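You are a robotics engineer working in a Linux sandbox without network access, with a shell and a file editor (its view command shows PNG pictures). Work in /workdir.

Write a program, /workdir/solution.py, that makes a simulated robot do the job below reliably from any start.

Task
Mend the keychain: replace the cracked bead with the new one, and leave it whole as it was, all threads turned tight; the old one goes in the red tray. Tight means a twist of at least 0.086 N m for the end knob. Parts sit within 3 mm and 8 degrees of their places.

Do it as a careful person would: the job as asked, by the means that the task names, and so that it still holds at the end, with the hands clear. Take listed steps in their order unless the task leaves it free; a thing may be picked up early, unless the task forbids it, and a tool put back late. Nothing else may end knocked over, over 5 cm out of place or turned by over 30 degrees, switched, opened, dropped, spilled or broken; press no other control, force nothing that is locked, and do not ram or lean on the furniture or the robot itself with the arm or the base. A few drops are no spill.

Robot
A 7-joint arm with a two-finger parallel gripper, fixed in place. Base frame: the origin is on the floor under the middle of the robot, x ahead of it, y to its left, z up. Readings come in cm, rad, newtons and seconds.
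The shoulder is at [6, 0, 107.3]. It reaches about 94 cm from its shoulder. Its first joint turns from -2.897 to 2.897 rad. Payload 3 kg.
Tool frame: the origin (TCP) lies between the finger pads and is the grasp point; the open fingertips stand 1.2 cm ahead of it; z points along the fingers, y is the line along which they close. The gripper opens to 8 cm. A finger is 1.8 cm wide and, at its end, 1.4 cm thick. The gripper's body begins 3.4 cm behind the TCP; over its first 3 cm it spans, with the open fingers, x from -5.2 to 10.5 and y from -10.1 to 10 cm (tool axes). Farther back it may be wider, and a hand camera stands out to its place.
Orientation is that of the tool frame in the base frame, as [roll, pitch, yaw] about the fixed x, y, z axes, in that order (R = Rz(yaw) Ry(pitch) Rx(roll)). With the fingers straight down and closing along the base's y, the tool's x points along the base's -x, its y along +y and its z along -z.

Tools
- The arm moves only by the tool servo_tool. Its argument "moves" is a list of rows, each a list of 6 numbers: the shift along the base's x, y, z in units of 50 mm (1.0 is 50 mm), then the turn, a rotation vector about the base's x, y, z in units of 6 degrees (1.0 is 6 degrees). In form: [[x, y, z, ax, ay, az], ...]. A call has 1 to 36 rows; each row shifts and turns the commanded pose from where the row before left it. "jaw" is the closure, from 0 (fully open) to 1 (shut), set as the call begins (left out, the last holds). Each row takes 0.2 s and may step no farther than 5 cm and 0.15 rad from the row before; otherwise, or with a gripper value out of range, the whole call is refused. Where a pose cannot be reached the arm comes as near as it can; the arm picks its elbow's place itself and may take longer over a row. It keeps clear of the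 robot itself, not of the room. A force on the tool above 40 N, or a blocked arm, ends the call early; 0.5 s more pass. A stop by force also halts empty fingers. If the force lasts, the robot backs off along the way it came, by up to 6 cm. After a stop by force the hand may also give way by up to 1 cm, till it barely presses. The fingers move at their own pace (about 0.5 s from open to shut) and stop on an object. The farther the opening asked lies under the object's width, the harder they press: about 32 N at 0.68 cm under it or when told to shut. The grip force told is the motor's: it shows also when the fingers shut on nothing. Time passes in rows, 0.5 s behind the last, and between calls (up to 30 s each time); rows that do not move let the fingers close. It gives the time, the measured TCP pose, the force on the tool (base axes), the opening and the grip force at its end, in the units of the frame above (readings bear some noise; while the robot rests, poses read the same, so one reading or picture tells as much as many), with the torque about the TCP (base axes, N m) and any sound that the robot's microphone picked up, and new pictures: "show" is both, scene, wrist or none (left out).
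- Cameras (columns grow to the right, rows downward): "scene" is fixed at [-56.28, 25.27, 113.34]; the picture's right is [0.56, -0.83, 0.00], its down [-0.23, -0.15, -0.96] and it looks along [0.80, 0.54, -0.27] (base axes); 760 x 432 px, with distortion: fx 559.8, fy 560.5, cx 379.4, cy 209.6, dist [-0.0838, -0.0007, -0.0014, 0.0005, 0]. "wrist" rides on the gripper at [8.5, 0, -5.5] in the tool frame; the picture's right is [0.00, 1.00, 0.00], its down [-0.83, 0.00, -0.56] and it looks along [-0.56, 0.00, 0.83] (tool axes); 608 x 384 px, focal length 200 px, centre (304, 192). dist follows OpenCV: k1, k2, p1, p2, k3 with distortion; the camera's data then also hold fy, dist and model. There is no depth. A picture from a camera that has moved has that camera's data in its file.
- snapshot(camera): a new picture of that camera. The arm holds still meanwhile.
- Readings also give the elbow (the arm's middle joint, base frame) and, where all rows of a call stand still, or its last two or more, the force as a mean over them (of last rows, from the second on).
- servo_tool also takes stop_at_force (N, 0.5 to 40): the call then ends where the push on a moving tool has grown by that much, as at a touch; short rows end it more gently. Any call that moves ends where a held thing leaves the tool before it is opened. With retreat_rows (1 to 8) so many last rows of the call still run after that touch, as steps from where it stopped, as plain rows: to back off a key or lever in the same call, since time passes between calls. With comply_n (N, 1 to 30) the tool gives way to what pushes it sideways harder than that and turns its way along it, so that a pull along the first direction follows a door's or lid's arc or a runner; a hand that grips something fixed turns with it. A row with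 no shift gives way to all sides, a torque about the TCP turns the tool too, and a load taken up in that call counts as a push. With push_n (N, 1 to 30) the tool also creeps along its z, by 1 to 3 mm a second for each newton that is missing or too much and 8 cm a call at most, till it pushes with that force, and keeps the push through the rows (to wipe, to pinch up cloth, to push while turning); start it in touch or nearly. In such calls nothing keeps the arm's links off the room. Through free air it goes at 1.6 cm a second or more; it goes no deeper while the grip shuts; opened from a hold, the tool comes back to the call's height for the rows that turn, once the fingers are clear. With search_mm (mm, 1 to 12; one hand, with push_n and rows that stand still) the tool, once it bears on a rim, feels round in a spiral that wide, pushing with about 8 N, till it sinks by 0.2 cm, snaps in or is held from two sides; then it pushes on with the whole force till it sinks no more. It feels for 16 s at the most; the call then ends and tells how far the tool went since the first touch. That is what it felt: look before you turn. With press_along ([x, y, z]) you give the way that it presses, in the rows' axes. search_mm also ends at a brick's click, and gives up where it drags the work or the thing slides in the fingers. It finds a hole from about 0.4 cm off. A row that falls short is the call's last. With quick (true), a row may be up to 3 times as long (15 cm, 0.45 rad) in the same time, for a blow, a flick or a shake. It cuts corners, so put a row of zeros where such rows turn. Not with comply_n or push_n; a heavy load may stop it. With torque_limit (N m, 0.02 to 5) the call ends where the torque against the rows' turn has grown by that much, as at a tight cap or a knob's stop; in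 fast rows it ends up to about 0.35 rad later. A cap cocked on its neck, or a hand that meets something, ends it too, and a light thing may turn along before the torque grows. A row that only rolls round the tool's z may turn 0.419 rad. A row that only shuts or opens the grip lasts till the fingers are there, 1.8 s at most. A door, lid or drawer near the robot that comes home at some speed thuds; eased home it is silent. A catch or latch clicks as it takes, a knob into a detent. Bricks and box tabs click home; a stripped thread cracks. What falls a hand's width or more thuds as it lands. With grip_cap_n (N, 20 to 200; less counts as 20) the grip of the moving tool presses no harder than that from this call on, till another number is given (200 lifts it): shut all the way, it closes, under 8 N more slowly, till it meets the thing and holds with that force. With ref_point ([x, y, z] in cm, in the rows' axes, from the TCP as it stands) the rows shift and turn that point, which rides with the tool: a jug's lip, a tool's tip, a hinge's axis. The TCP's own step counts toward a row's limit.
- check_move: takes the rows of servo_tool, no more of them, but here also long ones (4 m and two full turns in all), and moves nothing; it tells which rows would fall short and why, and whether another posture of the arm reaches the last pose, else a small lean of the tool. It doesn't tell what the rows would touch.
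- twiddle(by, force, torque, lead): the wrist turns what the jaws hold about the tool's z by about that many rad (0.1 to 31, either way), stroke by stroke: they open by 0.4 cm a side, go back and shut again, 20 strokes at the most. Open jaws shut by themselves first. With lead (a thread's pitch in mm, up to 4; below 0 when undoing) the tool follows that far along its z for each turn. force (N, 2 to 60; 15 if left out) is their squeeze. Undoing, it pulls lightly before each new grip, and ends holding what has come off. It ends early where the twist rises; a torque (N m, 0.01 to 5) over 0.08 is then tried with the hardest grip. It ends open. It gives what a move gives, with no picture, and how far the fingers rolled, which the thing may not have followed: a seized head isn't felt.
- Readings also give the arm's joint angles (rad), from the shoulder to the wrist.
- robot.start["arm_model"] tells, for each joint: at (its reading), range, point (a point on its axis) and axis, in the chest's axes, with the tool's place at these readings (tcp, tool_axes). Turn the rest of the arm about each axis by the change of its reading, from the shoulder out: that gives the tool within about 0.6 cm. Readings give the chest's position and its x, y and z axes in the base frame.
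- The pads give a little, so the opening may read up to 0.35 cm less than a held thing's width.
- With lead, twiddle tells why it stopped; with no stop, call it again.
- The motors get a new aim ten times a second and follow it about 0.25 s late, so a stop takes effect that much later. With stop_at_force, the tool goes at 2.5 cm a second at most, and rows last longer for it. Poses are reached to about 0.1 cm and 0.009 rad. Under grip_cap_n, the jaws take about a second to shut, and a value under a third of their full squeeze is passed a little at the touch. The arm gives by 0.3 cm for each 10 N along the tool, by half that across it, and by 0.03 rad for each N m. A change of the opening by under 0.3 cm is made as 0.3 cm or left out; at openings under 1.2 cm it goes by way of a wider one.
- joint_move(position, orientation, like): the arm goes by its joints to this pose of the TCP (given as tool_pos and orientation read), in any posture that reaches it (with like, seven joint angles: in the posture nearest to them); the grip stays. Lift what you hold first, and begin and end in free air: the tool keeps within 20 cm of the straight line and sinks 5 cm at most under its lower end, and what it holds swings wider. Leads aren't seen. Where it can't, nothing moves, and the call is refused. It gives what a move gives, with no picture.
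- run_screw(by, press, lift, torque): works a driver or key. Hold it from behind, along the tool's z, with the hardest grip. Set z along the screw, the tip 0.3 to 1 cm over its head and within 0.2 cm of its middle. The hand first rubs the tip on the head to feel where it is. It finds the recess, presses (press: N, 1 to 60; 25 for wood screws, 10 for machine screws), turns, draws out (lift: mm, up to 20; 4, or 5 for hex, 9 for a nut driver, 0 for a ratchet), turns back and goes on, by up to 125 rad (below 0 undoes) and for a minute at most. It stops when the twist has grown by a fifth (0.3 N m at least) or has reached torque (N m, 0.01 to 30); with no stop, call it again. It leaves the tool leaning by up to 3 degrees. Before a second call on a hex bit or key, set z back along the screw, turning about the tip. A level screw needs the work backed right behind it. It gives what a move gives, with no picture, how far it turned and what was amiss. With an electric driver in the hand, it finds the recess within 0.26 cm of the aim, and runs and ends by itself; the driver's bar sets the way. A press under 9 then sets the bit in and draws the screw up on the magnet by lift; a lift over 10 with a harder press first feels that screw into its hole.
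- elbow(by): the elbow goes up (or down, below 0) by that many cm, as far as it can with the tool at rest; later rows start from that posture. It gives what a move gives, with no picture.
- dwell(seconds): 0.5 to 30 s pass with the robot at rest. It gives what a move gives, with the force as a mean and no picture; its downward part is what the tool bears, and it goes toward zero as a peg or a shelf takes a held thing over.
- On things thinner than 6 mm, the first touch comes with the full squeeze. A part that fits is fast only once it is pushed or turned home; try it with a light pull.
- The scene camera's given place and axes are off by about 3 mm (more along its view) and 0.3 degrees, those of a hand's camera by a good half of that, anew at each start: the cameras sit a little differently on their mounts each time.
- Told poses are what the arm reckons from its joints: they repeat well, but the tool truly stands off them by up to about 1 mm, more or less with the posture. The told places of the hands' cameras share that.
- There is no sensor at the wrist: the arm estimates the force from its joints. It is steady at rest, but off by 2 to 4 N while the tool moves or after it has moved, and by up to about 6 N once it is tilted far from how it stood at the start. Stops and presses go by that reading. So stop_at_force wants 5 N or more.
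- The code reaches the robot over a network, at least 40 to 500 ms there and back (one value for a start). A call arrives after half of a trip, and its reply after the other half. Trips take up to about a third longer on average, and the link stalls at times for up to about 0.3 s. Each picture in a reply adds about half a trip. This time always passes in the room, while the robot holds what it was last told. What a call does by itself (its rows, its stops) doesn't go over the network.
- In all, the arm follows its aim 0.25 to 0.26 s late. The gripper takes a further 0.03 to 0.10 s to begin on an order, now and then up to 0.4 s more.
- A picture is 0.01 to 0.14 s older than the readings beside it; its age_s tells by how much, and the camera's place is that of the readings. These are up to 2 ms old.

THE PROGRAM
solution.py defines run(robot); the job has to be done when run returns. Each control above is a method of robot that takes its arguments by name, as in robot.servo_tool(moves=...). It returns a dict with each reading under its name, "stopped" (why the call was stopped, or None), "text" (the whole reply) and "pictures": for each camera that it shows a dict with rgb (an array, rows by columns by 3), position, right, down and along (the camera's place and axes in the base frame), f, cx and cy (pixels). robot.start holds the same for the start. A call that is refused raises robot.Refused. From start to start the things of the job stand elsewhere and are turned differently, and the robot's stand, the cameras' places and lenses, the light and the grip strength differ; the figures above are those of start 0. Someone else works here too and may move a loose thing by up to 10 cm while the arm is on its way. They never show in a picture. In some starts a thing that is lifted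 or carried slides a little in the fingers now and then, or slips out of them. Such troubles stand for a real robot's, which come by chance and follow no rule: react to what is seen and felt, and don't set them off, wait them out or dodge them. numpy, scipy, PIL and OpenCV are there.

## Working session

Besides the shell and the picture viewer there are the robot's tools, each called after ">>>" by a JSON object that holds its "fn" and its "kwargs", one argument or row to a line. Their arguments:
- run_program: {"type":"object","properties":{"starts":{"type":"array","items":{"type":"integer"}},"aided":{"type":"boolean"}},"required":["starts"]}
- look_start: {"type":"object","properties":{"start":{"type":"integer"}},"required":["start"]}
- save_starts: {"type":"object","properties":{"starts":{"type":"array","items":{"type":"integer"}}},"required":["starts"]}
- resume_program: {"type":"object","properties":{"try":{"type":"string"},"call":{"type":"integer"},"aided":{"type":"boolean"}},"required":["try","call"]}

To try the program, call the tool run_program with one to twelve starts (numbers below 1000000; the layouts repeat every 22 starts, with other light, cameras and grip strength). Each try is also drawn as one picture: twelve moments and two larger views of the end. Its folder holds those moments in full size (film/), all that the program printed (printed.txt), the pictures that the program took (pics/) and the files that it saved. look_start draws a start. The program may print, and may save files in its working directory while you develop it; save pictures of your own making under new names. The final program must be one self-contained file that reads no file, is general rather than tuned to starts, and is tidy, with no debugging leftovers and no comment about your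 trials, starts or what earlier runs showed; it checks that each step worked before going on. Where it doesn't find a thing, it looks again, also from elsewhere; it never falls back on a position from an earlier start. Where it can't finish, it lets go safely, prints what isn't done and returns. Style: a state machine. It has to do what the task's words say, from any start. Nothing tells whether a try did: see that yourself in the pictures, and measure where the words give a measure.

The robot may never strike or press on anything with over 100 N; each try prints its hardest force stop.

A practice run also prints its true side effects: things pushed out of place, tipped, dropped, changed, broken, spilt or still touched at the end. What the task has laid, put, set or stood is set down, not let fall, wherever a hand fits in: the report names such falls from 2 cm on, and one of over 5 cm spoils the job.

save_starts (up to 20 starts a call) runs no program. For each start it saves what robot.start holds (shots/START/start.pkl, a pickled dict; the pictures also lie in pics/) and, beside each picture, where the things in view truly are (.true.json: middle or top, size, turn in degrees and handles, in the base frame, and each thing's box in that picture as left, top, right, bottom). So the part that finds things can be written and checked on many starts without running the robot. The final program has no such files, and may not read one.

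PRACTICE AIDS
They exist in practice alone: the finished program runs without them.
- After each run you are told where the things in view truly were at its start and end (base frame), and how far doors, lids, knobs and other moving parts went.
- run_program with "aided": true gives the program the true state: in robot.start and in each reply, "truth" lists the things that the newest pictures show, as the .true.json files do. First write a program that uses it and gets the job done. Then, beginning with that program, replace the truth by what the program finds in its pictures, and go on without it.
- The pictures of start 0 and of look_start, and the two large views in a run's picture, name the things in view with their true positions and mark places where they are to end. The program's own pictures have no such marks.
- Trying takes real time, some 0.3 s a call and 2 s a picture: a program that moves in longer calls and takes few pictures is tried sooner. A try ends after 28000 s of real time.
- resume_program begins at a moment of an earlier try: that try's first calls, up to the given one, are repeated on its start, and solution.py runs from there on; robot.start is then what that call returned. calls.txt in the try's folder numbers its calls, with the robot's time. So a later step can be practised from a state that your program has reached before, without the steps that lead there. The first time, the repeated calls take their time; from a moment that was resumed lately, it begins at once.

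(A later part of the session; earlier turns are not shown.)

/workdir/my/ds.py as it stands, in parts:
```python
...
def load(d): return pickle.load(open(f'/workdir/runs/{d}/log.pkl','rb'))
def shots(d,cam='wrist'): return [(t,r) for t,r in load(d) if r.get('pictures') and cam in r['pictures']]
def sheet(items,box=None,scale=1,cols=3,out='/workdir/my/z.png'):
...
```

```bash
cd /workdir; ls; ls my my/src; cat my/src/a_vision.py
```

```text
my
pics
runs
shots
solution.py
start0
my:
aided.py
anom.py
cal.pkl
collect.py
delta.pkl
ds.py
ev.py
explib.py
fk.py
head.py
mont.py
scenes0.png
scenes1.png
src
t1.py
t2.py
t3.py
t4.py
t5.py
t6.py
t7.py
t8.py
t9.py
vis0.py
z.png

my/src:
a_vision.py
"""Replace the cracked bead of a keychain that stands upright in its holder.

The knob is unscrewed, the knob and the pink bead are put aside, the cracked bead goes into the red
tray, and the new bead, the pink bead and the knob go back on. Everything is found with the wrist
camera. Lengths are in cm and angles in rad, in the base frame unless said otherwise.
"""
from dataclasses import dataclass
from typing import NamedTuple

import cv2
import numpy as np
from scipy import ndimage
from scipy.optimize import least_squares
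from scipy.spatial.transform import Rotation

UP = np.array([0.0, 0.0, 1.0])

# The robot. Points of the hand are in the tool frame.
SHOULDER = np.array([6.0, 0.0, 107.3])
WRIST_BACK, WRIST_ASIDE, WRIST_REACH = 20.7, 8.8, 70.6
TURN_RANGE = (-1.8, 3.2)                     # heading of the hand less the azimuth of the arm
PITCH_RANGE = (-0.48, 0.76)                  # beyond these the hand meets the surface it works on
CAMERA_MOUNT = np.array([8.5, 0.0, -5.5])
OPEN_PADS = np.array([[-0.166, -4.592, 0.327], [-0.166, 4.592, 0.327]])

# Colours as (lowest hue, highest hue, least saturation, most saturation).
COLOURS = {
    "pink": (312, 348, 0.35, 1.0),
    "teal": (165, 195, 0.45, 1.0),
    "gold": (30, 75, 0.38, 1.0),
    "brass": (39, 75, 0.38, 1.0),
    "purple": (252, 290, 0.35, 1.0),
    "red": (349, 368, 0.65, 1.0),
    "wood": (24, 39, 0.45, 0.85),
    "board": (235, 300, 0.06, 0.3),
    "chip": (0, 60, 0.08, 0.4),
}


class Trouble(Exception):
    """A step did not work; the state machine looks again and repeats it."""


def unit(v):
    return v / np.linalg.norm(v, axis=-1, keepdims=True)


def level_distance(a, b):
    return np.linalg.norm((a - b)[..., :2], axis=-1)


def at_height(point, z):
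    return np.array([point[0], point[1], z])


def direction(angle):
    return np.array([np.cos(angle), np.sin(angle), 0.0])


def azimuth(point):
    """The direction of a point from the shoulder; the cut lies behind the robot's right side."""
    return (np.arctan2(point[1] - SHOULDER[1], point[0] - SHOULDER[0]) + 2) % (2 * np.pi) - 2


def cross_axes(axis):
    u = unit(np.cross(axis, [1.0, 0.0, 0.0] if abs(axis[0]) < 0.8 else [0.0, 1.0, 0.0]))
    return np.array([u, np.cross(axis, u)])


def ring(axis, count):
    t = np.linspace(0, 2 * np.pi, count, endpoint=False)
    return np.c_[np.cos(t), np.sin(t)] @ cross_axes(axis)


# ---------------------------------------------------------------------------------------------
# The parts
# ---------------------------------------------------------------------------------------------

@dataclass
class Part:
    """A convex solid of revolution, with the pose in which it was last seen."""
    name: str
    colour: str
    profile: np.ndarray          # (radius, height) of its rings
    seat: float                  # height of its middle over the table when it is on the bar
    centre: np.ndarray = None
    axis: np.ndarray = None

    @property
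    def radius(self):
        return self.profile[:, 0].max()

    @property
    def half_height(self):
        return self.profile[:, 1].max()

    def surface(self, centre, axis):
        rings = self.profile[:, None, :1] * ring(axis, 32) + self.profile[:, None, 1:] * axis
        return centre + rings.reshape(-1, 3)

    def extent(self, cosine):
        """How far it reaches from its middle in directions with this cosine to its axis."""
        cosine = np.clip(cosine, -1, 1)[..., None]
        return (self.profile[:, 0] * np.sqrt(1 - cosine ** 2) + self.profile[:, 1] * cosine).max(-1)


def barrel(radius, half_height):
    z = np.linspace(-1, 1, 9)
    return np.c_[radius * np.sqrt(1 - 0.62 * z * z), half_height * z]


SMALL_BEAD = barrel(1.015, 0.85)
LARGE_BEAD = barrel(1.274, 1.1)
KNOB = np.array([[0.65, -0.9], [0.96, -0.6], [0.96, 0.25], [0.72, 0.76], [0.0, 0.9]])
ROD_END = np.array([[0.2, -0.5], [0.2, -0.12], [0.12, 0.0]])
ROD_TOP = 13.5


# ---------------------------------------------------------------------------------------------
# Pictures
# ---------------------------------------------------------------------------------------------

class View:
    """A white-balanced wrist picture with the place of its camera."""

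    def __init__(self, picture, tool, rotation, mount, gains):
        self.rgb = (picture["rgb"] * gains / 255).astype(np.float32)
        self.hsv = cv2.cvtColor(self.rgb, cv2.COLOR_RGB2HSV)
        self.axes = np.array([picture["right"], picture["down"], picture["along"]])
        self.tool, self.rotation = tool, rotation
        self.eye = tool + rotation @ mount
        self.focal = picture["f"]
        self.middle = np.array([picture["cx"], picture["cy"]]) - 0.5
        self.masks = {}

    def project(self, points):
        local = (points - self.eye) @ self.axes.T
        return self.middle + self.focal * local[..., :2] / np.maximum(local[..., 2:], 1e-3)

    def rays(self, pixels):
        flat = (pixels - self.middle) / self.focal
        return unit(flat @ self.axes[:2] + self.axes[2])

    def on_level(self, pixels, z):
        rays = self.rays(pixels)
        return self.eye + rays * (z - self.eye[2]) / np.minimum(rays[..., 2:], -1e-3)

    def select(self, low, high, least, most):
        hue, saturation, value = np.moveaxis(self.hsv, -1, 0)
        inside = ((hue - low) % 360 < high - low) & (saturation > least) & (saturation <= most)
        return (inside & (value > 0.1)).astype(np.float32)

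    def mask(self, colour):
        if colour not in self.masks:
            self.masks[colour] = self.select(*COLOURS[colour])
        return self.masks[colour]

    def read(self, image, points):
        """The values of an image where these points of the room appear (0 outside it)."""
        return sample(image, self.project(points))

    def blobs(self, colour):
        """The middles and areas, in pixels, of the patches of a colour."""
        mask = cv2.morphologyEx(self.mask(colour), cv2.MORPH_CLOSE, np.ones((3, 3)))
        _, _, stats, middles = cv2.connectedComponentsWithStats(mask.astype(np.uint8))
        return [(m, area) for m, area in zip(middles[1:], stats[1:, 4]) if area >= 5]


def sample(image, pixels):
    grid = np.clip(pixels, -9, 9999).astype(np.float32).reshape(len(pixels), -1, 2)
    values = cv2.remap(image, grid, None, cv2.INTER_LINEAR)
    return values.reshape(pixels.shape[:-1] + image.shape[2:])


def body_grey(rgb):
    """The colour of the gripper's grey body, which fills the foot of every wrist picture."""
    return np.median(rgb[-10:-2, 150:-150].reshape(-1, 3), axis=0)


def camera_mount(view):
    """Where the camera truly sits on the hand, from the two black pads of the open fingers."""
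    value, rays = view.hsv[..., 2], []
    for pad in OPEN_PADS:
        left, top = (view.project(view.tool + view.rotation @ pad) - 43).astype(int)
        window = value[top:top + 86, left:left + 86]
        dark = np.percentile(window, 8)
        mask = (window < dark + 0.28 * (body_grey(view.rgb).max() - dark)).astype(np.uint8)
        mask = cv2.morphologyEx(mask, cv2.MORPH_OPEN, np.ones((5, 5)))
        count, _, stats, middles = cv2.connectedComponentsWithStats(mask)
        if count < 2 or not 1000 < stats[1:, 4].max() < 2000:
            return None
        rays.append(view.rays(middles[1 + stats[1:, 4].argmax()] + (left, top)) @ view.rotation)
    across = np.array([np.eye(3) - np.outer(ray, ray) for ray in rays])
    return np.linalg.solve(across.sum(0), np.einsum("ijk,ik->j", across, OPEN_PADS))


OUTLINE_POINTS = 48


def outline(view, points):
    """Evenly spread pixels on the outline of a convex body, and their outward normals."""
    hull = cv2.convexHull(view.project(points).astype(np.float32))[:, 0].astype(float)
    sides = np.roll(hull, -1, axis=0) - hull
    run = np.r_[0, np.cumsum(np.linalg.norm(sides, axis=1))]
    along = (np.arange(OUTLINE_POINTS) + 0.5) / OUTLINE_POINTS * run[-1]
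    side = np.searchsorted(run, along) - 1
    tangents = unit(sides[side])
    return hull[side] + tangents * (along - run[side])[:, None], tangents[:, ::-1] * (1, -1)


def tangent_planes(view, part, centre, axis, reach):
    """Planes through the camera that touch the part, from its edges within reach pixels of a pose.

    Each row holds a plane's outward normal, its offset and the pixels per cm at the part.
    """
    pixels, normals = outline(view, part.surface(centre, axis))

    def across(image, steps):
        return sample(image, pixels[:, None] + steps[:, None] * normals[:, None])

    steps = np.arange(-reach, reach + 0.1, 0.5)
    fall = sum(weight * (across(view.mask(part.colour), steps - d)
                         - across(view.mask(part.colour), steps + d))
               for d, weight in ((0.25, 0.3), (1, 1), (2, 1)))
    best = np.argmax(fall - 0.03 * np.abs(steps), axis=1)
    found = fall[np.arange(len(best)), best] > 1.5
    pixels = pixels + steps[best, None] * normals
    for _ in range(2):           # to a fraction of a pixel: where the two colours mix evenly
        chroma = across(view.rgb, np.linspace(-2.5, 2.5, 11))
        chroma -= chroma.mean(-1, keepdims=True)
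        chroma -= chroma[:, -2:].mean(1, keepdims=True)
        inner = chroma[:, :2].mean(1)
        contrast = (inner ** 2).sum(1) + 1e-9
        share = np.clip(np.einsum("ijk,ik->ij", chroma, inner) / contrast[:, None], 0, 1)
        pixels = pixels + (share.sum(1) / 2 - 2.75)[:, None] * normals
    found &= contrast > 0.06 ** 2
    planes = unit(np.c_[normals * view.focal, ((view.middle - pixels) * normals).sum(1)] @ view.axes)
    scale = view.focal / np.linalg.norm(centre - view.eye)
    return np.c_[planes, planes @ view.eye, np.full(len(planes), scale)][found]


def misfit(planes, part, centre, axis):
    """By how many pixels each edge lies outside the part in this pose."""
    normals = planes[:, :3]
    return (planes[:, 3] - normals @ centre - part.extent(normals @ axis)) * planes[:, 4]


class Sighting(NamedTuple):
    centre: np.ndarray
    axis: np.ndarray
    score: float                 # share of the outline that the pictures bear out


def fit_part(views, part, centre, axis=UP, spread=(1, 1, 1), frame=np.eye(3), reach=6):
    """Fit a part's outline in the views. Its middle is known to spread along the frame's axes."""
    known = centre
    for reach in (reach, (reach + 2) / 2, 2):
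        planes = np.vstack([tangent_planes(v, part, centre, axis, reach) for v in views])

        def residuals(c):
            errors = misfit(planes, part, c, axis)
            softened = np.sign(errors) * np.sqrt(np.log1p((4 * errors / reach) ** 2)) * reach / 4
            return np.r_[softened, (c - known) @ frame / spread]

        centre = least_squares(residuals, centre, x_scale=0.1).x
    hits = np.sum(np.abs(misfit(planes, part, centre, axis)) < 1)
    return Sighting(centre, axis, hits / (OUTLINE_POINTS * len(views)))


def hole_contrast(views, part, centre, end):
    """How much darker than its rim the middle of an end face is; None if no view shows the face."""
    face = centre + part.half_height * end
    contrasts, weights = [], []
    for view in views:
        facing = unit(view.eye - face) @ end
        if facing > 0.3:
            hole = view.read(view.hsv[..., 2], face + 0.1 * ring(end, 8)).mean()
            rim = view.read(view.hsv[..., 2], face + 0.45 * ring(end, 12))
            contrasts.append(1 - hole / max(np.percentile(rim, 35), 0.05))
            weights.append(facing ** 2)
    return np.average(contrasts, weights=weights) if weights else None


def fit_loose_part(views, part, centre):
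    """Find a part that may lie any way up, from its outlines and its hole."""
    k = np.arange(600) + 0.5
    height, turn = 1 - k / 300, k * np.pi * (3 - np.sqrt(5))
    axes = np.c_[np.sqrt(1 - height ** 2) * np.cos(turn), np.sqrt(1 - height ** 2) * np.sin(turn), height]
    seen = fit_part(views, part, centre)
    for _ in range(2):
        planes = np.vstack([tangent_planes(v, part, seen.centre, seen.axis, 3) for v in views])
        if len(planes) < 20:
            break
        slopes = planes[:, :3] * planes[:, 4:]
        costs = []
        for axis in axes:
            errors = misfit(planes, part, seen.centre, axis)
            weights = 1 / np.hypot(1, errors)
            errors -= slopes @ np.linalg.lstsq(slopes * weights[:, None], errors * weights, rcond=None)[0]
            holes = [hole_contrast(views, part, seen.centre, end * axis) for end in (-1, 1)]
            signs = (1, -1) if part.colour == "gold" else (1, 1)
            evidence = sum(s * (h - HOLE_CONTRAST) for s, h in zip(signs, holes) if h is not None)
            costs.append(np.log1p((errors / 0.5) ** 2).mean() - HOLE_WEIGHT * evidence)
        seen = fit_part(views, part, seen.centre, axes[np.argmin(costs)], reach=3)
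    return seen


HOLE_CONTRAST, HOLE_WEIGHT = 0.2, 0.3


def chipped_share(views, part, centre):
    """The share of a bead's face that shows the pale colour of chipped spots."""
    shares = []
    for view in views:
        disc = np.vstack([r * ring(unit(centre - view.eye), 40) for r in np.linspace(0.3, 0.8, 6)])
        shares.append(view.read(view.mask("chip"), centre + part.radius * disc).mean())
    return np.mean(shares)
```

```bash
cd /workdir; cat my/aided.py
```

```text
import numpy as np, pickle
from scipy.spatial.transform import Rotation as Rot
UP=np.array([0,0,1.]); FLIP=np.diag([-1.,1,-1]); SH=np.array([6,0,107.3])
def rz(a): return Rot.from_rotvec([0,0,a]).as_matrix()
def az(p): return np.arctan2(p[1]-SH[1],p[0]-SH[0])
class Arm:
    def __init__(s,robot):
        s.r=robot; s.log=[]; s.T={}; s.take(robot.start,'start'); s.sync()
    def take(s,r,tag=''):
        s.last=r; s.pos=np.array(r['tool_pos'],float); s.rot=Rot.from_euler('xyz',r['orientation']).as_matrix()
        s.log.append((tag,dict(r)))
        if r.get('pictures'):
            for t in r.get('truth',[]):
                n=t['name']
                if n=='small bead':
                    if abs(t['centre'][2]-79.5)<.7 or abs(t['centre'][2]-81.2)<.7:
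                        if 'keychain bar' in s.T and np.hypot(*(np.array(t['centre'])-s.T['keychain bar']['centre'])[:2])<1: continue
                    s.T['pink']=t
                else: s.T[n]=t
        if r.get('stopped') or 'sound' in r['text']: print('  !',tag,r['time'],r['stopped'],[l for l in r['text'].split('\n') if 'sound' in l])
        return r
    def heading(s,R):
        h=np.arctan2(-R[0,1],R[1,1]); e=az(s.pos)-s.last['joint angles'][6]
        return h+2*np.pi*np.round((e-h)/2/np.pi)
    def sync(s): s.cp=s.pos.copy(); s.cr=s.rot.copy()
    def go(s,p,h=None,tilt=None,step=2.5,tag='go',**kw):
        h0=s.heading(s.cr); t0=Rot.from_matrix(s.cr@(rz(h0)@FLIP).T).as_rotvec()
        h=h0 if h is None else h; t1=np.zeros(3) if tilt is None else tilt
        p=np.array(p,float)
        n=int(max(1,np.ceil(np.linalg.norm(p-s.cp)/step),np.ceil((abs(h-h0)+np.linalg.norm(t1-t0))/0.14)))
        rows=[];R0=s.cr
        for k in np.arange(1,n+1)/n:
            R=Rot.from_rotvec(t0+k*(t1-t0)).as_matrix()@rz(h0+k*(h-h0))@FLIP
            rows.append(list((p-s.cp)/n/5)+list(np.degrees(Rot.from_matrix(R@R0.T).as_rotvec())/6)); R0=R
        while rows:
            k=dict(kw)
            if len(rows)>36: k.pop('show',None)
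            r=s.take(s.r.servo_tool(moves=rows[:36],**k),tag); rows=rows[36:]
            if r['stopped']: s.sync(); return r
        s.cp=p; s.cr=R
        if np.linalg.norm(s.pos-p)>0.2: print('  off',tag,(s.pos-p).round(2)); s.sync()
        else:
            s.cp=s.cp+0.25*(s.pos-s.cp); s.cr=Rot.from_rotvec(0.25*Rot.from_matrix(s.rot@s.cr.T).as_rotvec()).as_matrix()@s.cr
        return r
    def jaw(s,gap,tag='jaw',**kw):
        r=s.take(s.r.servo_tool(moves=[[0]*6],jaw=1-gap/8,**kw),tag)
        if gap>0: s.sync()
        return r
    def roll(s,a,dz=0,tag='roll',**kw):
        n=int(np.ceil(abs(a)/0.38)); ax=s.cr[:,2]
        r=s.take(s.r.servo_tool(moves=[[0,0,dz/5/n]+list(ax*np.degrees(a)/6/n)]*n,**kw),tag); s.sync(); return r
    def c(s,n): return np.array(s.T[n]['centre'],float)
    def rep(s,tag,n):
        t=s.T[n]; print(tag,n,'t',s.last['time'],'inhand',(s.c(n)-s.pos).round(2),'tilt',t['tilt'],'gap',s.last['finger_gap'],'bar',s.T['keychain bar']['centre'],s.T['keychain bar']['tilt'])
def leanfor(p):
    d=np.hypot(*(p-SH)[:2]); a=az(p)
    for L in np.radians(np.arange(0,25,2)):
        if np.hypot(d-20.7*np.sin(L)-8.8*np.cos(L),p[2]+20.7*np.cos(L)-8.8*np.sin(L)-SH[2])<70.3: break
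    return L*np.array([np.sin(a),-np.cos(a),0])
def run(robot):
    import sys
    o=sys.stdout; sys.stdout=open('notes.txt','w')
    A=Arm(robot)
    try: job(A)
    finally:
        sys.stdout.close(); sys.stdout=o; pickle.dump(A.log,open('log.pkl','wb'))
def job(A):
    robot=A.r
    k=A.c('end knob'); a=az(k)
    A.go([*A.pos[:2],max(A.pos[2],106)])
    out=np.array([np.cos(a),np.sin(a),0])
    A.go([*A.pos[:2],max(A.pos[2],110)])
    A.take(robot.joint_move(position=[*(SH+48*out)[:2],110],orientation=list(Rot.from_matrix(rz(a)@FLIP).as_euler('xyz')),like=[a,-0.1,0,2.0,0,1.0,0]),'jm'); A.sync()
    print('jm',A.last['joint angles'])
    A.go(A.cp,a,show='wrist',tag='far')
    A.go([*(k-6*out)[:2],106],a,show='both',tag='over')
    print({n:(t.get('centre'),t.get('yaw'),t.get('size')) for n,t in A.T.items() if n in('leaflet',)})
    for t in(-1.57,0,1.57): A.go(k+3.5*UP,a+t,show='wrist',tag='cal')
    k=A.c('end knob'); H=a-1.7
    A.go(k+3.5*UP,H); A.jaw(3.6,grip_cap_n=24); A.go(k+0.3*UP,H,show='wrist',tag='pregrip')
    for i in range(12):
        A.jaw(0); A.roll(-4.8); p=A.pos.copy(); h=A.heading(A.cr)
        A.go(p+0.4*UP,h,show='wrist',tag='pull')
        if A.c('keychain bar')[2]<81.5: break
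        A.go(p,h); A.jaw(3.2); A.roll(4.8); A.go(k+(0.3+0.053*(i+1))*UP,H)
    print('strokes',i+1); A.rep('off','end knob')
    A.go(k+3.5*UP,h); A.go(k+3.5*UP,a,show='wrist',tag='held knob'); A.rep('up','end knob')
    obs=[A.c('new bead'),np.array(A.T['red tray']['top'])]
    side=np.array([out[1],-out[0],0])
    def rd(p,c,yaw,sz):
        q=np.abs(rz(-np.radians(yaw))@(p-c))[:2]-np.array(sz)/2; return np.linalg.norm(np.maximum(q,0))
    ky=np.radians(A.T['keychain bar']['yaw']); ky=0 if abs(ky)<.3 else -np.pi/4
    def cost(p,others):
        nb=A.T['new bead']; bc=A.c('new bead')+rz(np.radians(nb['yaw']))@np.array([-8.1,2.7,0])
        cl=min([rd(p,obs[1],A.T['red tray']['yaw'],(11,9)),rd(p,bc,nb['yaw'],(22,11))]+[np.linalg.norm((p-o)[:2])-1 for o in others])
        return -min(cl,4.5)*5+np.linalg.norm((p-k)[:2])+np.linalg.norm((p-SH)[:2])*.1
    C=[k+rz(ky)@np.array([u,v,0]) for u in np.arange(-20,21.) for v in np.arange(-12,2.) if np.hypot(u,v)>10.5]
    spots=[]
    for i in range(2): spots.append(min(C,key=lambda p:cost(p,spots)))
    def toward(p): 
        h=np.arctan2(k[1]-p[1],k[0]-p[0]); return h+2*np.pi*np.round((az(p)+0.7-h)/2/np.pi)
    def setdown(n,p,z,h,tilt=None):
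        A.go([p[0],p[1],91.5],h,tilt,show='wrist',tag='carry '+n); A.rep('carried',n)
        A.go([p[0],p[1],z+2],h,tilt,show='wrist',tag='low '+n); A.rep('low',n)
        dz=A.pos[2]-A.c(n)[2]
        A.go([p[0],p[1],z+dz-0.3],h,tilt,step=0.15,stop_at_force=6,tag='touch'); 
        A.jaw(4); A.go([p[0],p[1],z+4],h,tilt,show='wrist',tag='left '+n); print('left',A.T[n]['centre'],A.T[n]['tilt']); A.go([p[0],p[1],91.5],h,tilt)
    def lift(n,dz):
        A.go(k+3.5*UP,a,show='wrist',tag='pre '+n); c=A.c(n); A.jaw(4); A.go(c+dz*UP,a,step=1,show='wrist',tag='pregrip '+n); A.jaw(0,show='wrist',tag='grip '+n); A.rep('grip',n)
        A.go([c[0],c[1],91.5],a,step=1,show='wrist',tag='held '+n); A.rep('up',n)
    def fetch(n):
        c=A.c(n); h=toward(c); tl=leanfor(c)
        A.go([c[0],c[1],91.5],h,tl,show='wrist',tag='above '+n); print('moved',n,(A.c(n)-c).round(1)); c=A.c(n); A.jaw(4)
        A.go(c+4*UP,h,tl,show='wrist',tag='near '+n); c=A.c(n)
        A.go(c+0.45*UP,h,tl,step=1,show='wrist',tag='pregrip '+n); A.jaw(0,show='wrist',tag='grip '+n); A.rep('grip',n)
        A.go([c[0],c[1],91.5],h,tl,show='wrist',tag='held '+n); A.rep('up',n)
        return h,tl
    def thread(n,z,h,tl,half):
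        b=A.c('keychain bar'); off=A.c(n)-A.pos
        A.go([b[0]-off[0],b[1]-off[1],91.5],h,tl,show='wrist',tag='carry '+n); A.rep('carried',n)
        off=A.c(n)-A.pos
        A.go(np.array([b[0],b[1],87.5+half+0.7])-off,h,tl,show='both',tag='hover '+n); A.rep('hover',n)
        off=(off+A.c(n)-A.pos)/2
        A.go(np.array([b[0],b[1],z-(0.3 if 'knob' in n else 0)])-off,h,tl,step=0.2,stop_at_force=6,show='wrist',tag='on '+n); A.rep('on',n)
    setdown('end knob',spots[0],74.9,toward(spots[0]))
    lift('pink',0.4); setdown('pink',spots[1],74.85,toward(spots[1]))
    lift('cracked bead',0.5); t=np.array(A.T['red tray']['top']); print('tray',t,obs[1]); setdown('cracked bead',t,75.5,az(t),leanfor(t+UP))
    A.go(k+3.5*UP,a,show='wrist',tag='bare')
    h,tl=fetch('new bead'); thread('new bead',84.1,h,tl,1.1); A.jaw(4); A.go([*A.pos[:2],91.5],h,tl,show='wrist',tag='after new')
    h,tl=fetch('pink'); thread('pink',86.05,h,tl,.85); A.jaw(4); A.go([*A.pos[:2],91.5],h,tl,show='wrist',tag='after pink')
    h,tl=fetch('end knob'); thread('end knob',88.2,h,tl,.9)
    for i in range(4):
        r=A.take(robot.twiddle(by=20,force=20,lead=0.7,torque=0.12),'tw'); print('tw',r['fingers rolled'])
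        if r['stopped']: break
    A.sync(); A.go(k+3.5*UP); A.go(k+3.5*UP,a,show='both',tag='end'); A.rep('end','end knob')
```

```bash
cd /workdir; cat my/ds.py my/ev.py my/t9.py; sed -n '/^def job/,$p' my/collect.py; ls runs
```

```text
import pickle,sys,numpy as np
from PIL import Image,ImageDraw
def load(d): return pickle.load(open(f'/workdir/runs/{d}/log.pkl','rb'))
def shots(d,cam='wrist'): return [(t,r) for t,r in load(d) if r.get('pictures') and cam in r['pictures']]
def sheet(items,box=None,scale=1,cols=3,out='/workdir/my/z.png'):
    ims=[]
    for t,a in items:
        im=Image.fromarray(np.ascontiguousarray(a))
        if box: im=im.crop(box)
        if scale!=1: im=im.resize((int(im.width*scale),int(im.height*scale)),Image.BICUBIC)
        ImageDraw.Draw(im).text((2,2),str(t),fill=(255,255,0),stroke_width=1,stroke_fill=(0,0,0)); ims.append(im)
    w=max(i.width for i in ims);h=max(i.height for i in ims)
    W=Image.new('RGB',(w*min(cols,len(ims)),h*((len(ims)+cols-1)//cols)))
    for i,im in enumerate(ims): W.paste(im,((i%cols)*w,(i//cols)*h))
    W.save(out)
import glob
RUNS=sorted(d.split('/')[-1] for d in glob.glob('/workdir/runs/022_*'))+['014_start%d'%i for i in (2,3,6,11,13,17,21,22)]+['013_start1']
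def proj(p,X):
    q=(np.array(X,float)-p['position'])@np.array([p['right'],p['down'],p['along']]).T
    return np.array([p['cx'],p['cy']])+p['f']*q[...,:2]/q[...,2:], q[...,2]
def tr(r,n):
    L=[t for t in r.get('truth',[]) if t['name']==('small bead' if n in('pink','white','purple') else n)]
    if n in('pink','white','purple'):
        bar=[t for t in r['truth'] if t['name']=='keychain bar']
        def kind(t):
            z=t['centre'][2]; on=(not bar) or np.hypot(*(np.array(t['centre'])-bar[0]['centre'])[:2])<1
            return 'purple' if on and 79.3<z<80.2 else 'white' if on and 81<z<81.9 else 'pink'
        L=[t for t in L if kind(t)==n]
    return L[0] if L else None
import sys; sys.path[:0]=['my','my/src']
from ds import *
from a_vision import *
np.set_printoptions(precision=2,suppress=True,linewidth=190)
def mk(r,mount,gains): return View(r['pictures']['wrist'],np.array(r['tool_pos']),Rotation.from_euler('xyz',r['orientation']).as_matrix(),mount,gains)
def views(d,sel):
    S=shots(d); C=[r for t,r in S if t in('home','far','over')]
    w=np.median([body_grey(r['pictures']['wrist']['rgb']) for r in C],0); g=w.mean()/w
    M=[camera_mount(mk(r,CAMERA_MOUNT,g)) for r in C]; m=np.median([x for x in M if x is not None],0)
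    return [(t,r,mk(r,m,g)) for t,r in S if sel(t)]
P={'end knob':Part('knob','gold',KNOB,13.8),'pink':Part('pink','pink',SMALL_BEAD,12.05),'new bead':Part('new','teal',LARGE_BEAD,10.1),'cracked bead':Part('old','teal',LARGE_BEAD,10.1),'purple':Part('purple','purple',SMALL_BEAD,5.55)}
from ev import *
import time
rng=np.random.default_rng(0)
for d in RUNS[:10]:
    V=views(d,lambda t:t.startswith('loose'))
    for n in('end knob','pink','new bead'):
        W=[(tr(r,n),v) for t,r,v in V if t.endswith(n) and tr(r,n)]
        if not W: continue
        T=W[1][0]; c=np.array(T['centre']); vs=[v for _,v in W]; t0=time.time()
        s=fit_loose_part(vs,P[n],c+rng.normal(0,.12,3)); s2=fit_loose_part(vs[::2],P[n],c+rng.normal(0,.12,3))
        tl=lambda s:np.degrees(np.arccos(s.axis[2]))
        print(d[9:],n.ljust(9),'moved %.1f'%np.ptp([w[0]['centre'] for w in W],axis=0).max(),'d %.0f'%np.linalg.norm(vs[1].eye-c),s.centre-c,'tilt',T['tilt'],'%.0f %.0f'%(tl(s),tl(s2)),'az %.0f %.0f'%tuple(np.degrees(np.arctan2(q.axis[1],q.axis[0])) for q in(s,s2)),'score %.2f'%s.score,[None if h is None else round(float(h),2) for h in(hole_contrast(vs,P[n],s.centre,e*s.axis) for e in(-1,1))],'%.1fs'%(time.time()-t0))
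def job(A):
    robot=A.r
    k=A.c('end knob'); a=az(k)
    def pol(a,r,z): return np.array([6+r*np.cos(a),r*np.sin(a),z])
    def way(pts):
        for p in pts: A.go(pol(*p),p[0])
    a0=az(A.pos); r0=np.hypot(*(A.pos-SH)[:2])
    A.go([*A.pos[:2],max(A.pos[2],108)])
    c=robot.check_move(moves=[list((pol(1.2,48,112)-A.pos)/5)+[0,0,np.degrees(1.2-A.heading(A.rot))/6]])
    if 'would fall short' in c:
        A.go(pol(a0,56,110)); way([(x,53,110) for x in np.linspace(a0,3.1,5)[1:]]+[(3.1,30,121),(3.1,10,121),(2.5,10,121),(1.9,10,121),(1.2,10,121),(1.2,30,121)])
    A.go(pol(1.2,48,112),1.2); print('home',A.last['joint angles'])
    if abs(A.last['joint angles'][2])>0.15: A.take(robot.joint_move(position=list(pol(1.2,48,112)),orientation=list(Rot.from_matrix(rz(1.2)@FLIP).as_euler('xyz')),like=[1.2,-0.1,0,2.0,0,1.0,0]),'jm'); A.sync()
    A.go(pol(1.2,48,112),1.2,show='wrist',tag='home')
    out=np.array([np.cos(a),np.sin(a),0]); side=np.array([out[1],-out[0],0])
    for s in(-16,16,0): A.go([*(k-3*out+s*side)[:2],106],a,leanfor(k-3*out+s*side+18*UP),show='wrist',tag='over')
    for t in(1.57,0,-1.57): A.go(k+3.5*UP,a+t,show='wrist',tag='cal')
    k=A.c('end knob'); H=a-1.7
    A.go(k+3.5*UP,H); A.jaw(3.6,grip_cap_n=24); A.go(k+0.3*UP,H,show='wrist',tag='pregrip')
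    for i in range(12):
        A.jaw(0); A.roll(-4.8); p=A.pos.copy(); h=A.heading(A.cr)
        A.go(p+0.4*UP,h,show='wrist',tag='pull')
        if A.c('keychain bar')[2]<81.5: break
        A.go(p,h); A.jaw(3.2); A.roll(4.8); A.go(k+(0.3+0.053*(i+1))*UP,H)
    print('strokes',i+1); A.rep('off','end knob')
    A.go(k+3.5*UP,h); A.go(k+3.5*UP,a,show='wrist',tag='held knob'); A.rep('up','end knob')
    obs=[A.c('new bead'),np.array(A.T['red tray']['top'])]
    side=np.array([out[1],-out[0],0])
    def rd(p,c,yaw,sz):
        q=np.abs(rz(-np.radians(yaw))@(p-c))[:2]-np.array(sz)/2; return np.linalg.norm(np.maximum(q,0))
    ky=np.radians(A.T['keychain bar']['yaw']); ky=0 if abs(ky)<.3 else -np.pi/4
    def cost(p,others):
        nb=A.T['new bead']; bc=A.c('new bead')+rz(np.radians(nb['yaw']))@np.array([-8.1,2.7,0])
        cl=min([rd(p,obs[1],A.T['red tray']['yaw'],(11,9)),rd(p,bc,nb['yaw'],(22,11))]+[np.linalg.norm((p-o)[:2])-1 for o in others])
        return -min(cl,4.5)*5+np.linalg.norm((p-k)[:2])+np.linalg.norm((p-SH)[:2])*.1
    C=[k+rz(ky)@np.array([u,v,0]) for u in np.arange(-20,21.) for v in np.arange(-12,2.) if np.hypot(u,v)>10.5]
    spots=[]
    for i in range(2): spots.append(min(C,key=lambda p:cost(p,spots)))
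    def toward(p): 
        h=np.arctan2(k[1]-p[1],k[0]-p[0]); return h+2*np.pi*np.round((az(p)+0.7-h)/2/np.pi)
    def setdown(n,p,z,h,tilt=None):
        A.go([p[0],p[1],91.5],h,tilt,show='wrist',tag='carry '+n); A.rep('carried',n)
        A.go([p[0],p[1],z+2],h,tilt,show='wrist',tag='low '+n); A.rep('low',n)
        dz=A.pos[2]-A.c(n)[2]
        A.go([p[0],p[1],z+dz-0.3],h,tilt,step=0.15,stop_at_force=6,tag='touch'); 
        A.jaw(4); A.go([p[0],p[1],z+4],h,tilt,show='wrist',tag='left '+n); print('left',A.T[n]['centre'],A.T[n]['tilt']); A.go([p[0],p[1],91.5],h,tilt)
    def lift(n,dz):
        A.go(k+3.5*UP,a,show='wrist',tag='pre '+n); c=A.c(n); A.jaw(4); A.go(c+dz*UP,a,step=1,show='wrist',tag='pregrip '+n); A.jaw(0,show='wrist',tag='grip '+n); A.rep('grip',n)
        A.go([c[0],c[1],91.5],a,step=1,show='wrist',tag='held '+n); A.rep('up',n)
    def fetch(n):
        c=A.c(n); h=toward(c); tl=leanfor(c)
        A.go([c[0],c[1],91.5],h,tl,show='wrist',tag='above '+n); print('moved',n,(A.c(n)-c).round(1)); c=A.c(n); A.jaw(4)
        A.go(c+4*UP,h,tl,show='wrist',tag='near '+n); c=A.c(n)
        A.go(c+0.45*UP,h,tl,step=1,show='wrist',tag='pregrip '+n); A.jaw(0,show='wrist',tag='grip '+n); A.rep('grip',n)
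        A.go([c[0],c[1],91.5],h,tl,show='wrist',tag='held '+n); A.rep('up',n)
        return h,tl
    def thread(n,z,h,tl,half):
        b=A.c('keychain bar'); off=A.c(n)-A.pos
        A.go([b[0]-off[0],b[1]-off[1],91.5],h,tl,show='wrist',tag='carry '+n); A.rep('carried',n)
        off=A.c(n)-A.pos
        A.go(np.array([b[0],b[1],87.5+half+0.7])-off,h,tl,show='both',tag='hover '+n); A.rep('hover',n)
        off=(off+A.c(n)-A.pos)/2
        A.go(np.array([b[0],b[1],z-(0.3 if 'knob' in n else 0)])-off,h,tl,step=0.2,stop_at_force=6,show='wrist',tag='on '+n); A.rep('on',n)
    rng=np.random.default_rng(int(abs(robot.start['tool_pos'][0])*100))
    def views(n):
        A.go([*A.pos[:2],95],None,None,show='wrist',tag='find '+n); A.go([*A.pos[:2],104],None,None,show='wrist',tag='findhigh '+n)
        c=A.c(n); print('dropped',n,c,A.T[n]['tilt'],A.T[n]['yaw'],A.T[n]['size'])
        if np.hypot(*(c-k)[:2])>40 or c[2]<70: return
        h=toward(c); z=c[2]+5 if np.hypot(*(c-k)[:2])>12.5 else 90
        for t in(-1.0,0,1.0):
            hh=np.clip(h+t,az(c)-1.8,az(c)+3.2)
            A.go([c[0],c[1],max(z,A.pos[2] if t<0 else 0)],hh,leanfor(c)); A.go([c[0],c[1],z],hh,leanfor(c),show='wrist',tag='loose '+n)
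        A.go([*A.pos[:2],95])
    def drop(n,p):
        h=toward(p); A.go([p[0],p[1],91.5],h,show='wrist',tag='carry '+n)
        z=rng.choice([78,80,84,91.5]); tl=rng.uniform(0,0.7)*np.array([np.sin(h),-np.cos(h),0])*-1
        A.go([p[0],p[1],z],h,tl); print('drop',n,A.pos,np.linalg.norm(tl).round(2)); A.jaw(4); A.take(robot.dwell(seconds=3)); views(n)
    drop('end knob',spots[0])
    lift('pink',0.4); drop('pink',spots[1])
    lift('cracked bead',0.5); t=np.array(A.T['red tray']['top']); setdown('cracked bead',t,75.5,az(t),leanfor(t+UP))
    for t in(0.8,-0.8): A.go(k+3.5*UP,a+t,show='wrist',tag='bare')
    h,tl=fetch('new bead'); drop('new bead',(spots[0]+spots[1])/2+0*out)
    A.go([*(k-3*out)[:2],106],a,show='wrist',tag='end')
003_start0
004_start0
005_start0
006_start0
007_start0
008_start0
009_start0
010_start0
011_start0
012_start0
013_start1
013_start11
013_start7
014_start11
014_start13
014_start17
014_start2
014_start20
014_start21
014_start22
014_start3
014_start6
014_start7
015_start20
015_start39
015_start7
016_start20
016_start7
017_start20
017_start36
017_start7
018_start0
019_start20
019_start27
019_start7
020_start12
020_start20
020_start24
020_start27
020_start36
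020_start7
021_start7
022_start15
022_start18
022_start19
022_start29
022_start30
022_start32
022_start33
022_start35
022_start36
022_start7
```

View /workdir/start0/pics/000_scene.png

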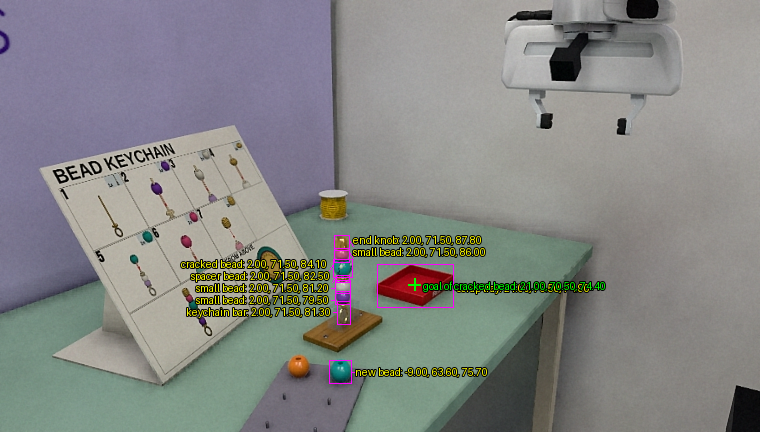

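```bash
cd /workdir; cat > my/t10.py <<'E'
from ds import *
it=[]
for d in ['022_start7','022_start33','022_start18']:
    S=shots(d)
    for t,r in S:
        if t in('home',) : it.append((d+t,r['pictures']['wrist']['rgb']))
    o=[r for t,r in S if t=='over']
    it.append(('over',o[2]['pictures']['wrist']['rgb']))
    o=[r for t,r in S if t=='cal']
    it.append(('cal',o[1]['pictures']['wrist']['rgb']))
sheet(it,cols=3)
print([ (t) for t,r in shots('022_start7')])
r=load('022_start7')[5][1]; print({k:v for k,v in r.items() if k not in('pictures','truth')})
E
cd my; python t10.py
```

```text
['start', 'home', 'over', 'over', 'over', 'cal', 'cal', 'cal', 'pregrip', 'pull', 'pull', 'pull', 'pull', 'pull', 'pull', 'pull', 'pull', 'held knob', 'carry end knob', 'find end knob', 'findhigh end knob', 'loose end knob', 'loose end knob', 'loose end knob', 'pre pink', 'pregrip pink', 'grip pink', 'held pink', 'carry pink', 'find pink', 'findhigh pink', 'pre cracked bead', 'pregrip cracked bead', 'grip cracked bead', 'held cracked bead', 'carry cracked bead', 'low cracked bead', 'left cracked bead', 'bare', 'bare', 'above new bead', 'near new bead', 'pregrip new bead', 'grip new bead', 'held new bead', 'carry new bead', 'find new bead', 'findhigh new bead', 'loose new bead', 'loose new bead', 'loose new bead', 'end']
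{'stopped': None, 'text': "time: 10.6\ntool_pos: [-45.59, 12.28, 109.99]\norientation: [3.142, -0.002, -0.231]\ncontact_force: [1.0, 0.2, -0.1]\nft_torque: [-0.05, 0.05, 0.02]\nfinger_gap: 8.0\ngrip_force: 0.1\njoint angles: [1.452, -0.38, 1.328, 2.061, 0.394, 1.206, -0.298]\nelbow: [-3.11, -8.8, 137.41]\njoints allow a turn about the tool's z of: [2.793, -3.491]\nchest position: [0.01, -0.01, 107.29]\nchest axes: [[1.0, 0.0, 0.0], [0.0, 1.0, -0.0001], [0.0, 0.0001, 1.0]]", 'time': 10.6, 'tool_pos': [-45.59, 12.28, 109.99], 'orientation': [3.142, -0.002, -0.231], 'contact_force': [1.0, 0.2, -0.1], 'ft_torque': [-0.05, 0.05, 0.02], 'finger_gap': 8.0, 'grip_force': 0.1, 'joint angles': [1.452, -0.38, 1.328, 2.061, 0.394, 1.206, -0.298], 'elbow': [-3.11, -8.8, 137.41], "joints allow a turn about the tool's z of": [2.793, -3.491], 'chest position': [0.01, -0.01, 107.29], 'chest axes': [[1.0, 0.0, 0.0], [0.0, 1.0, -0.0001], [0.0, 0.0001, 1.0]]}
```

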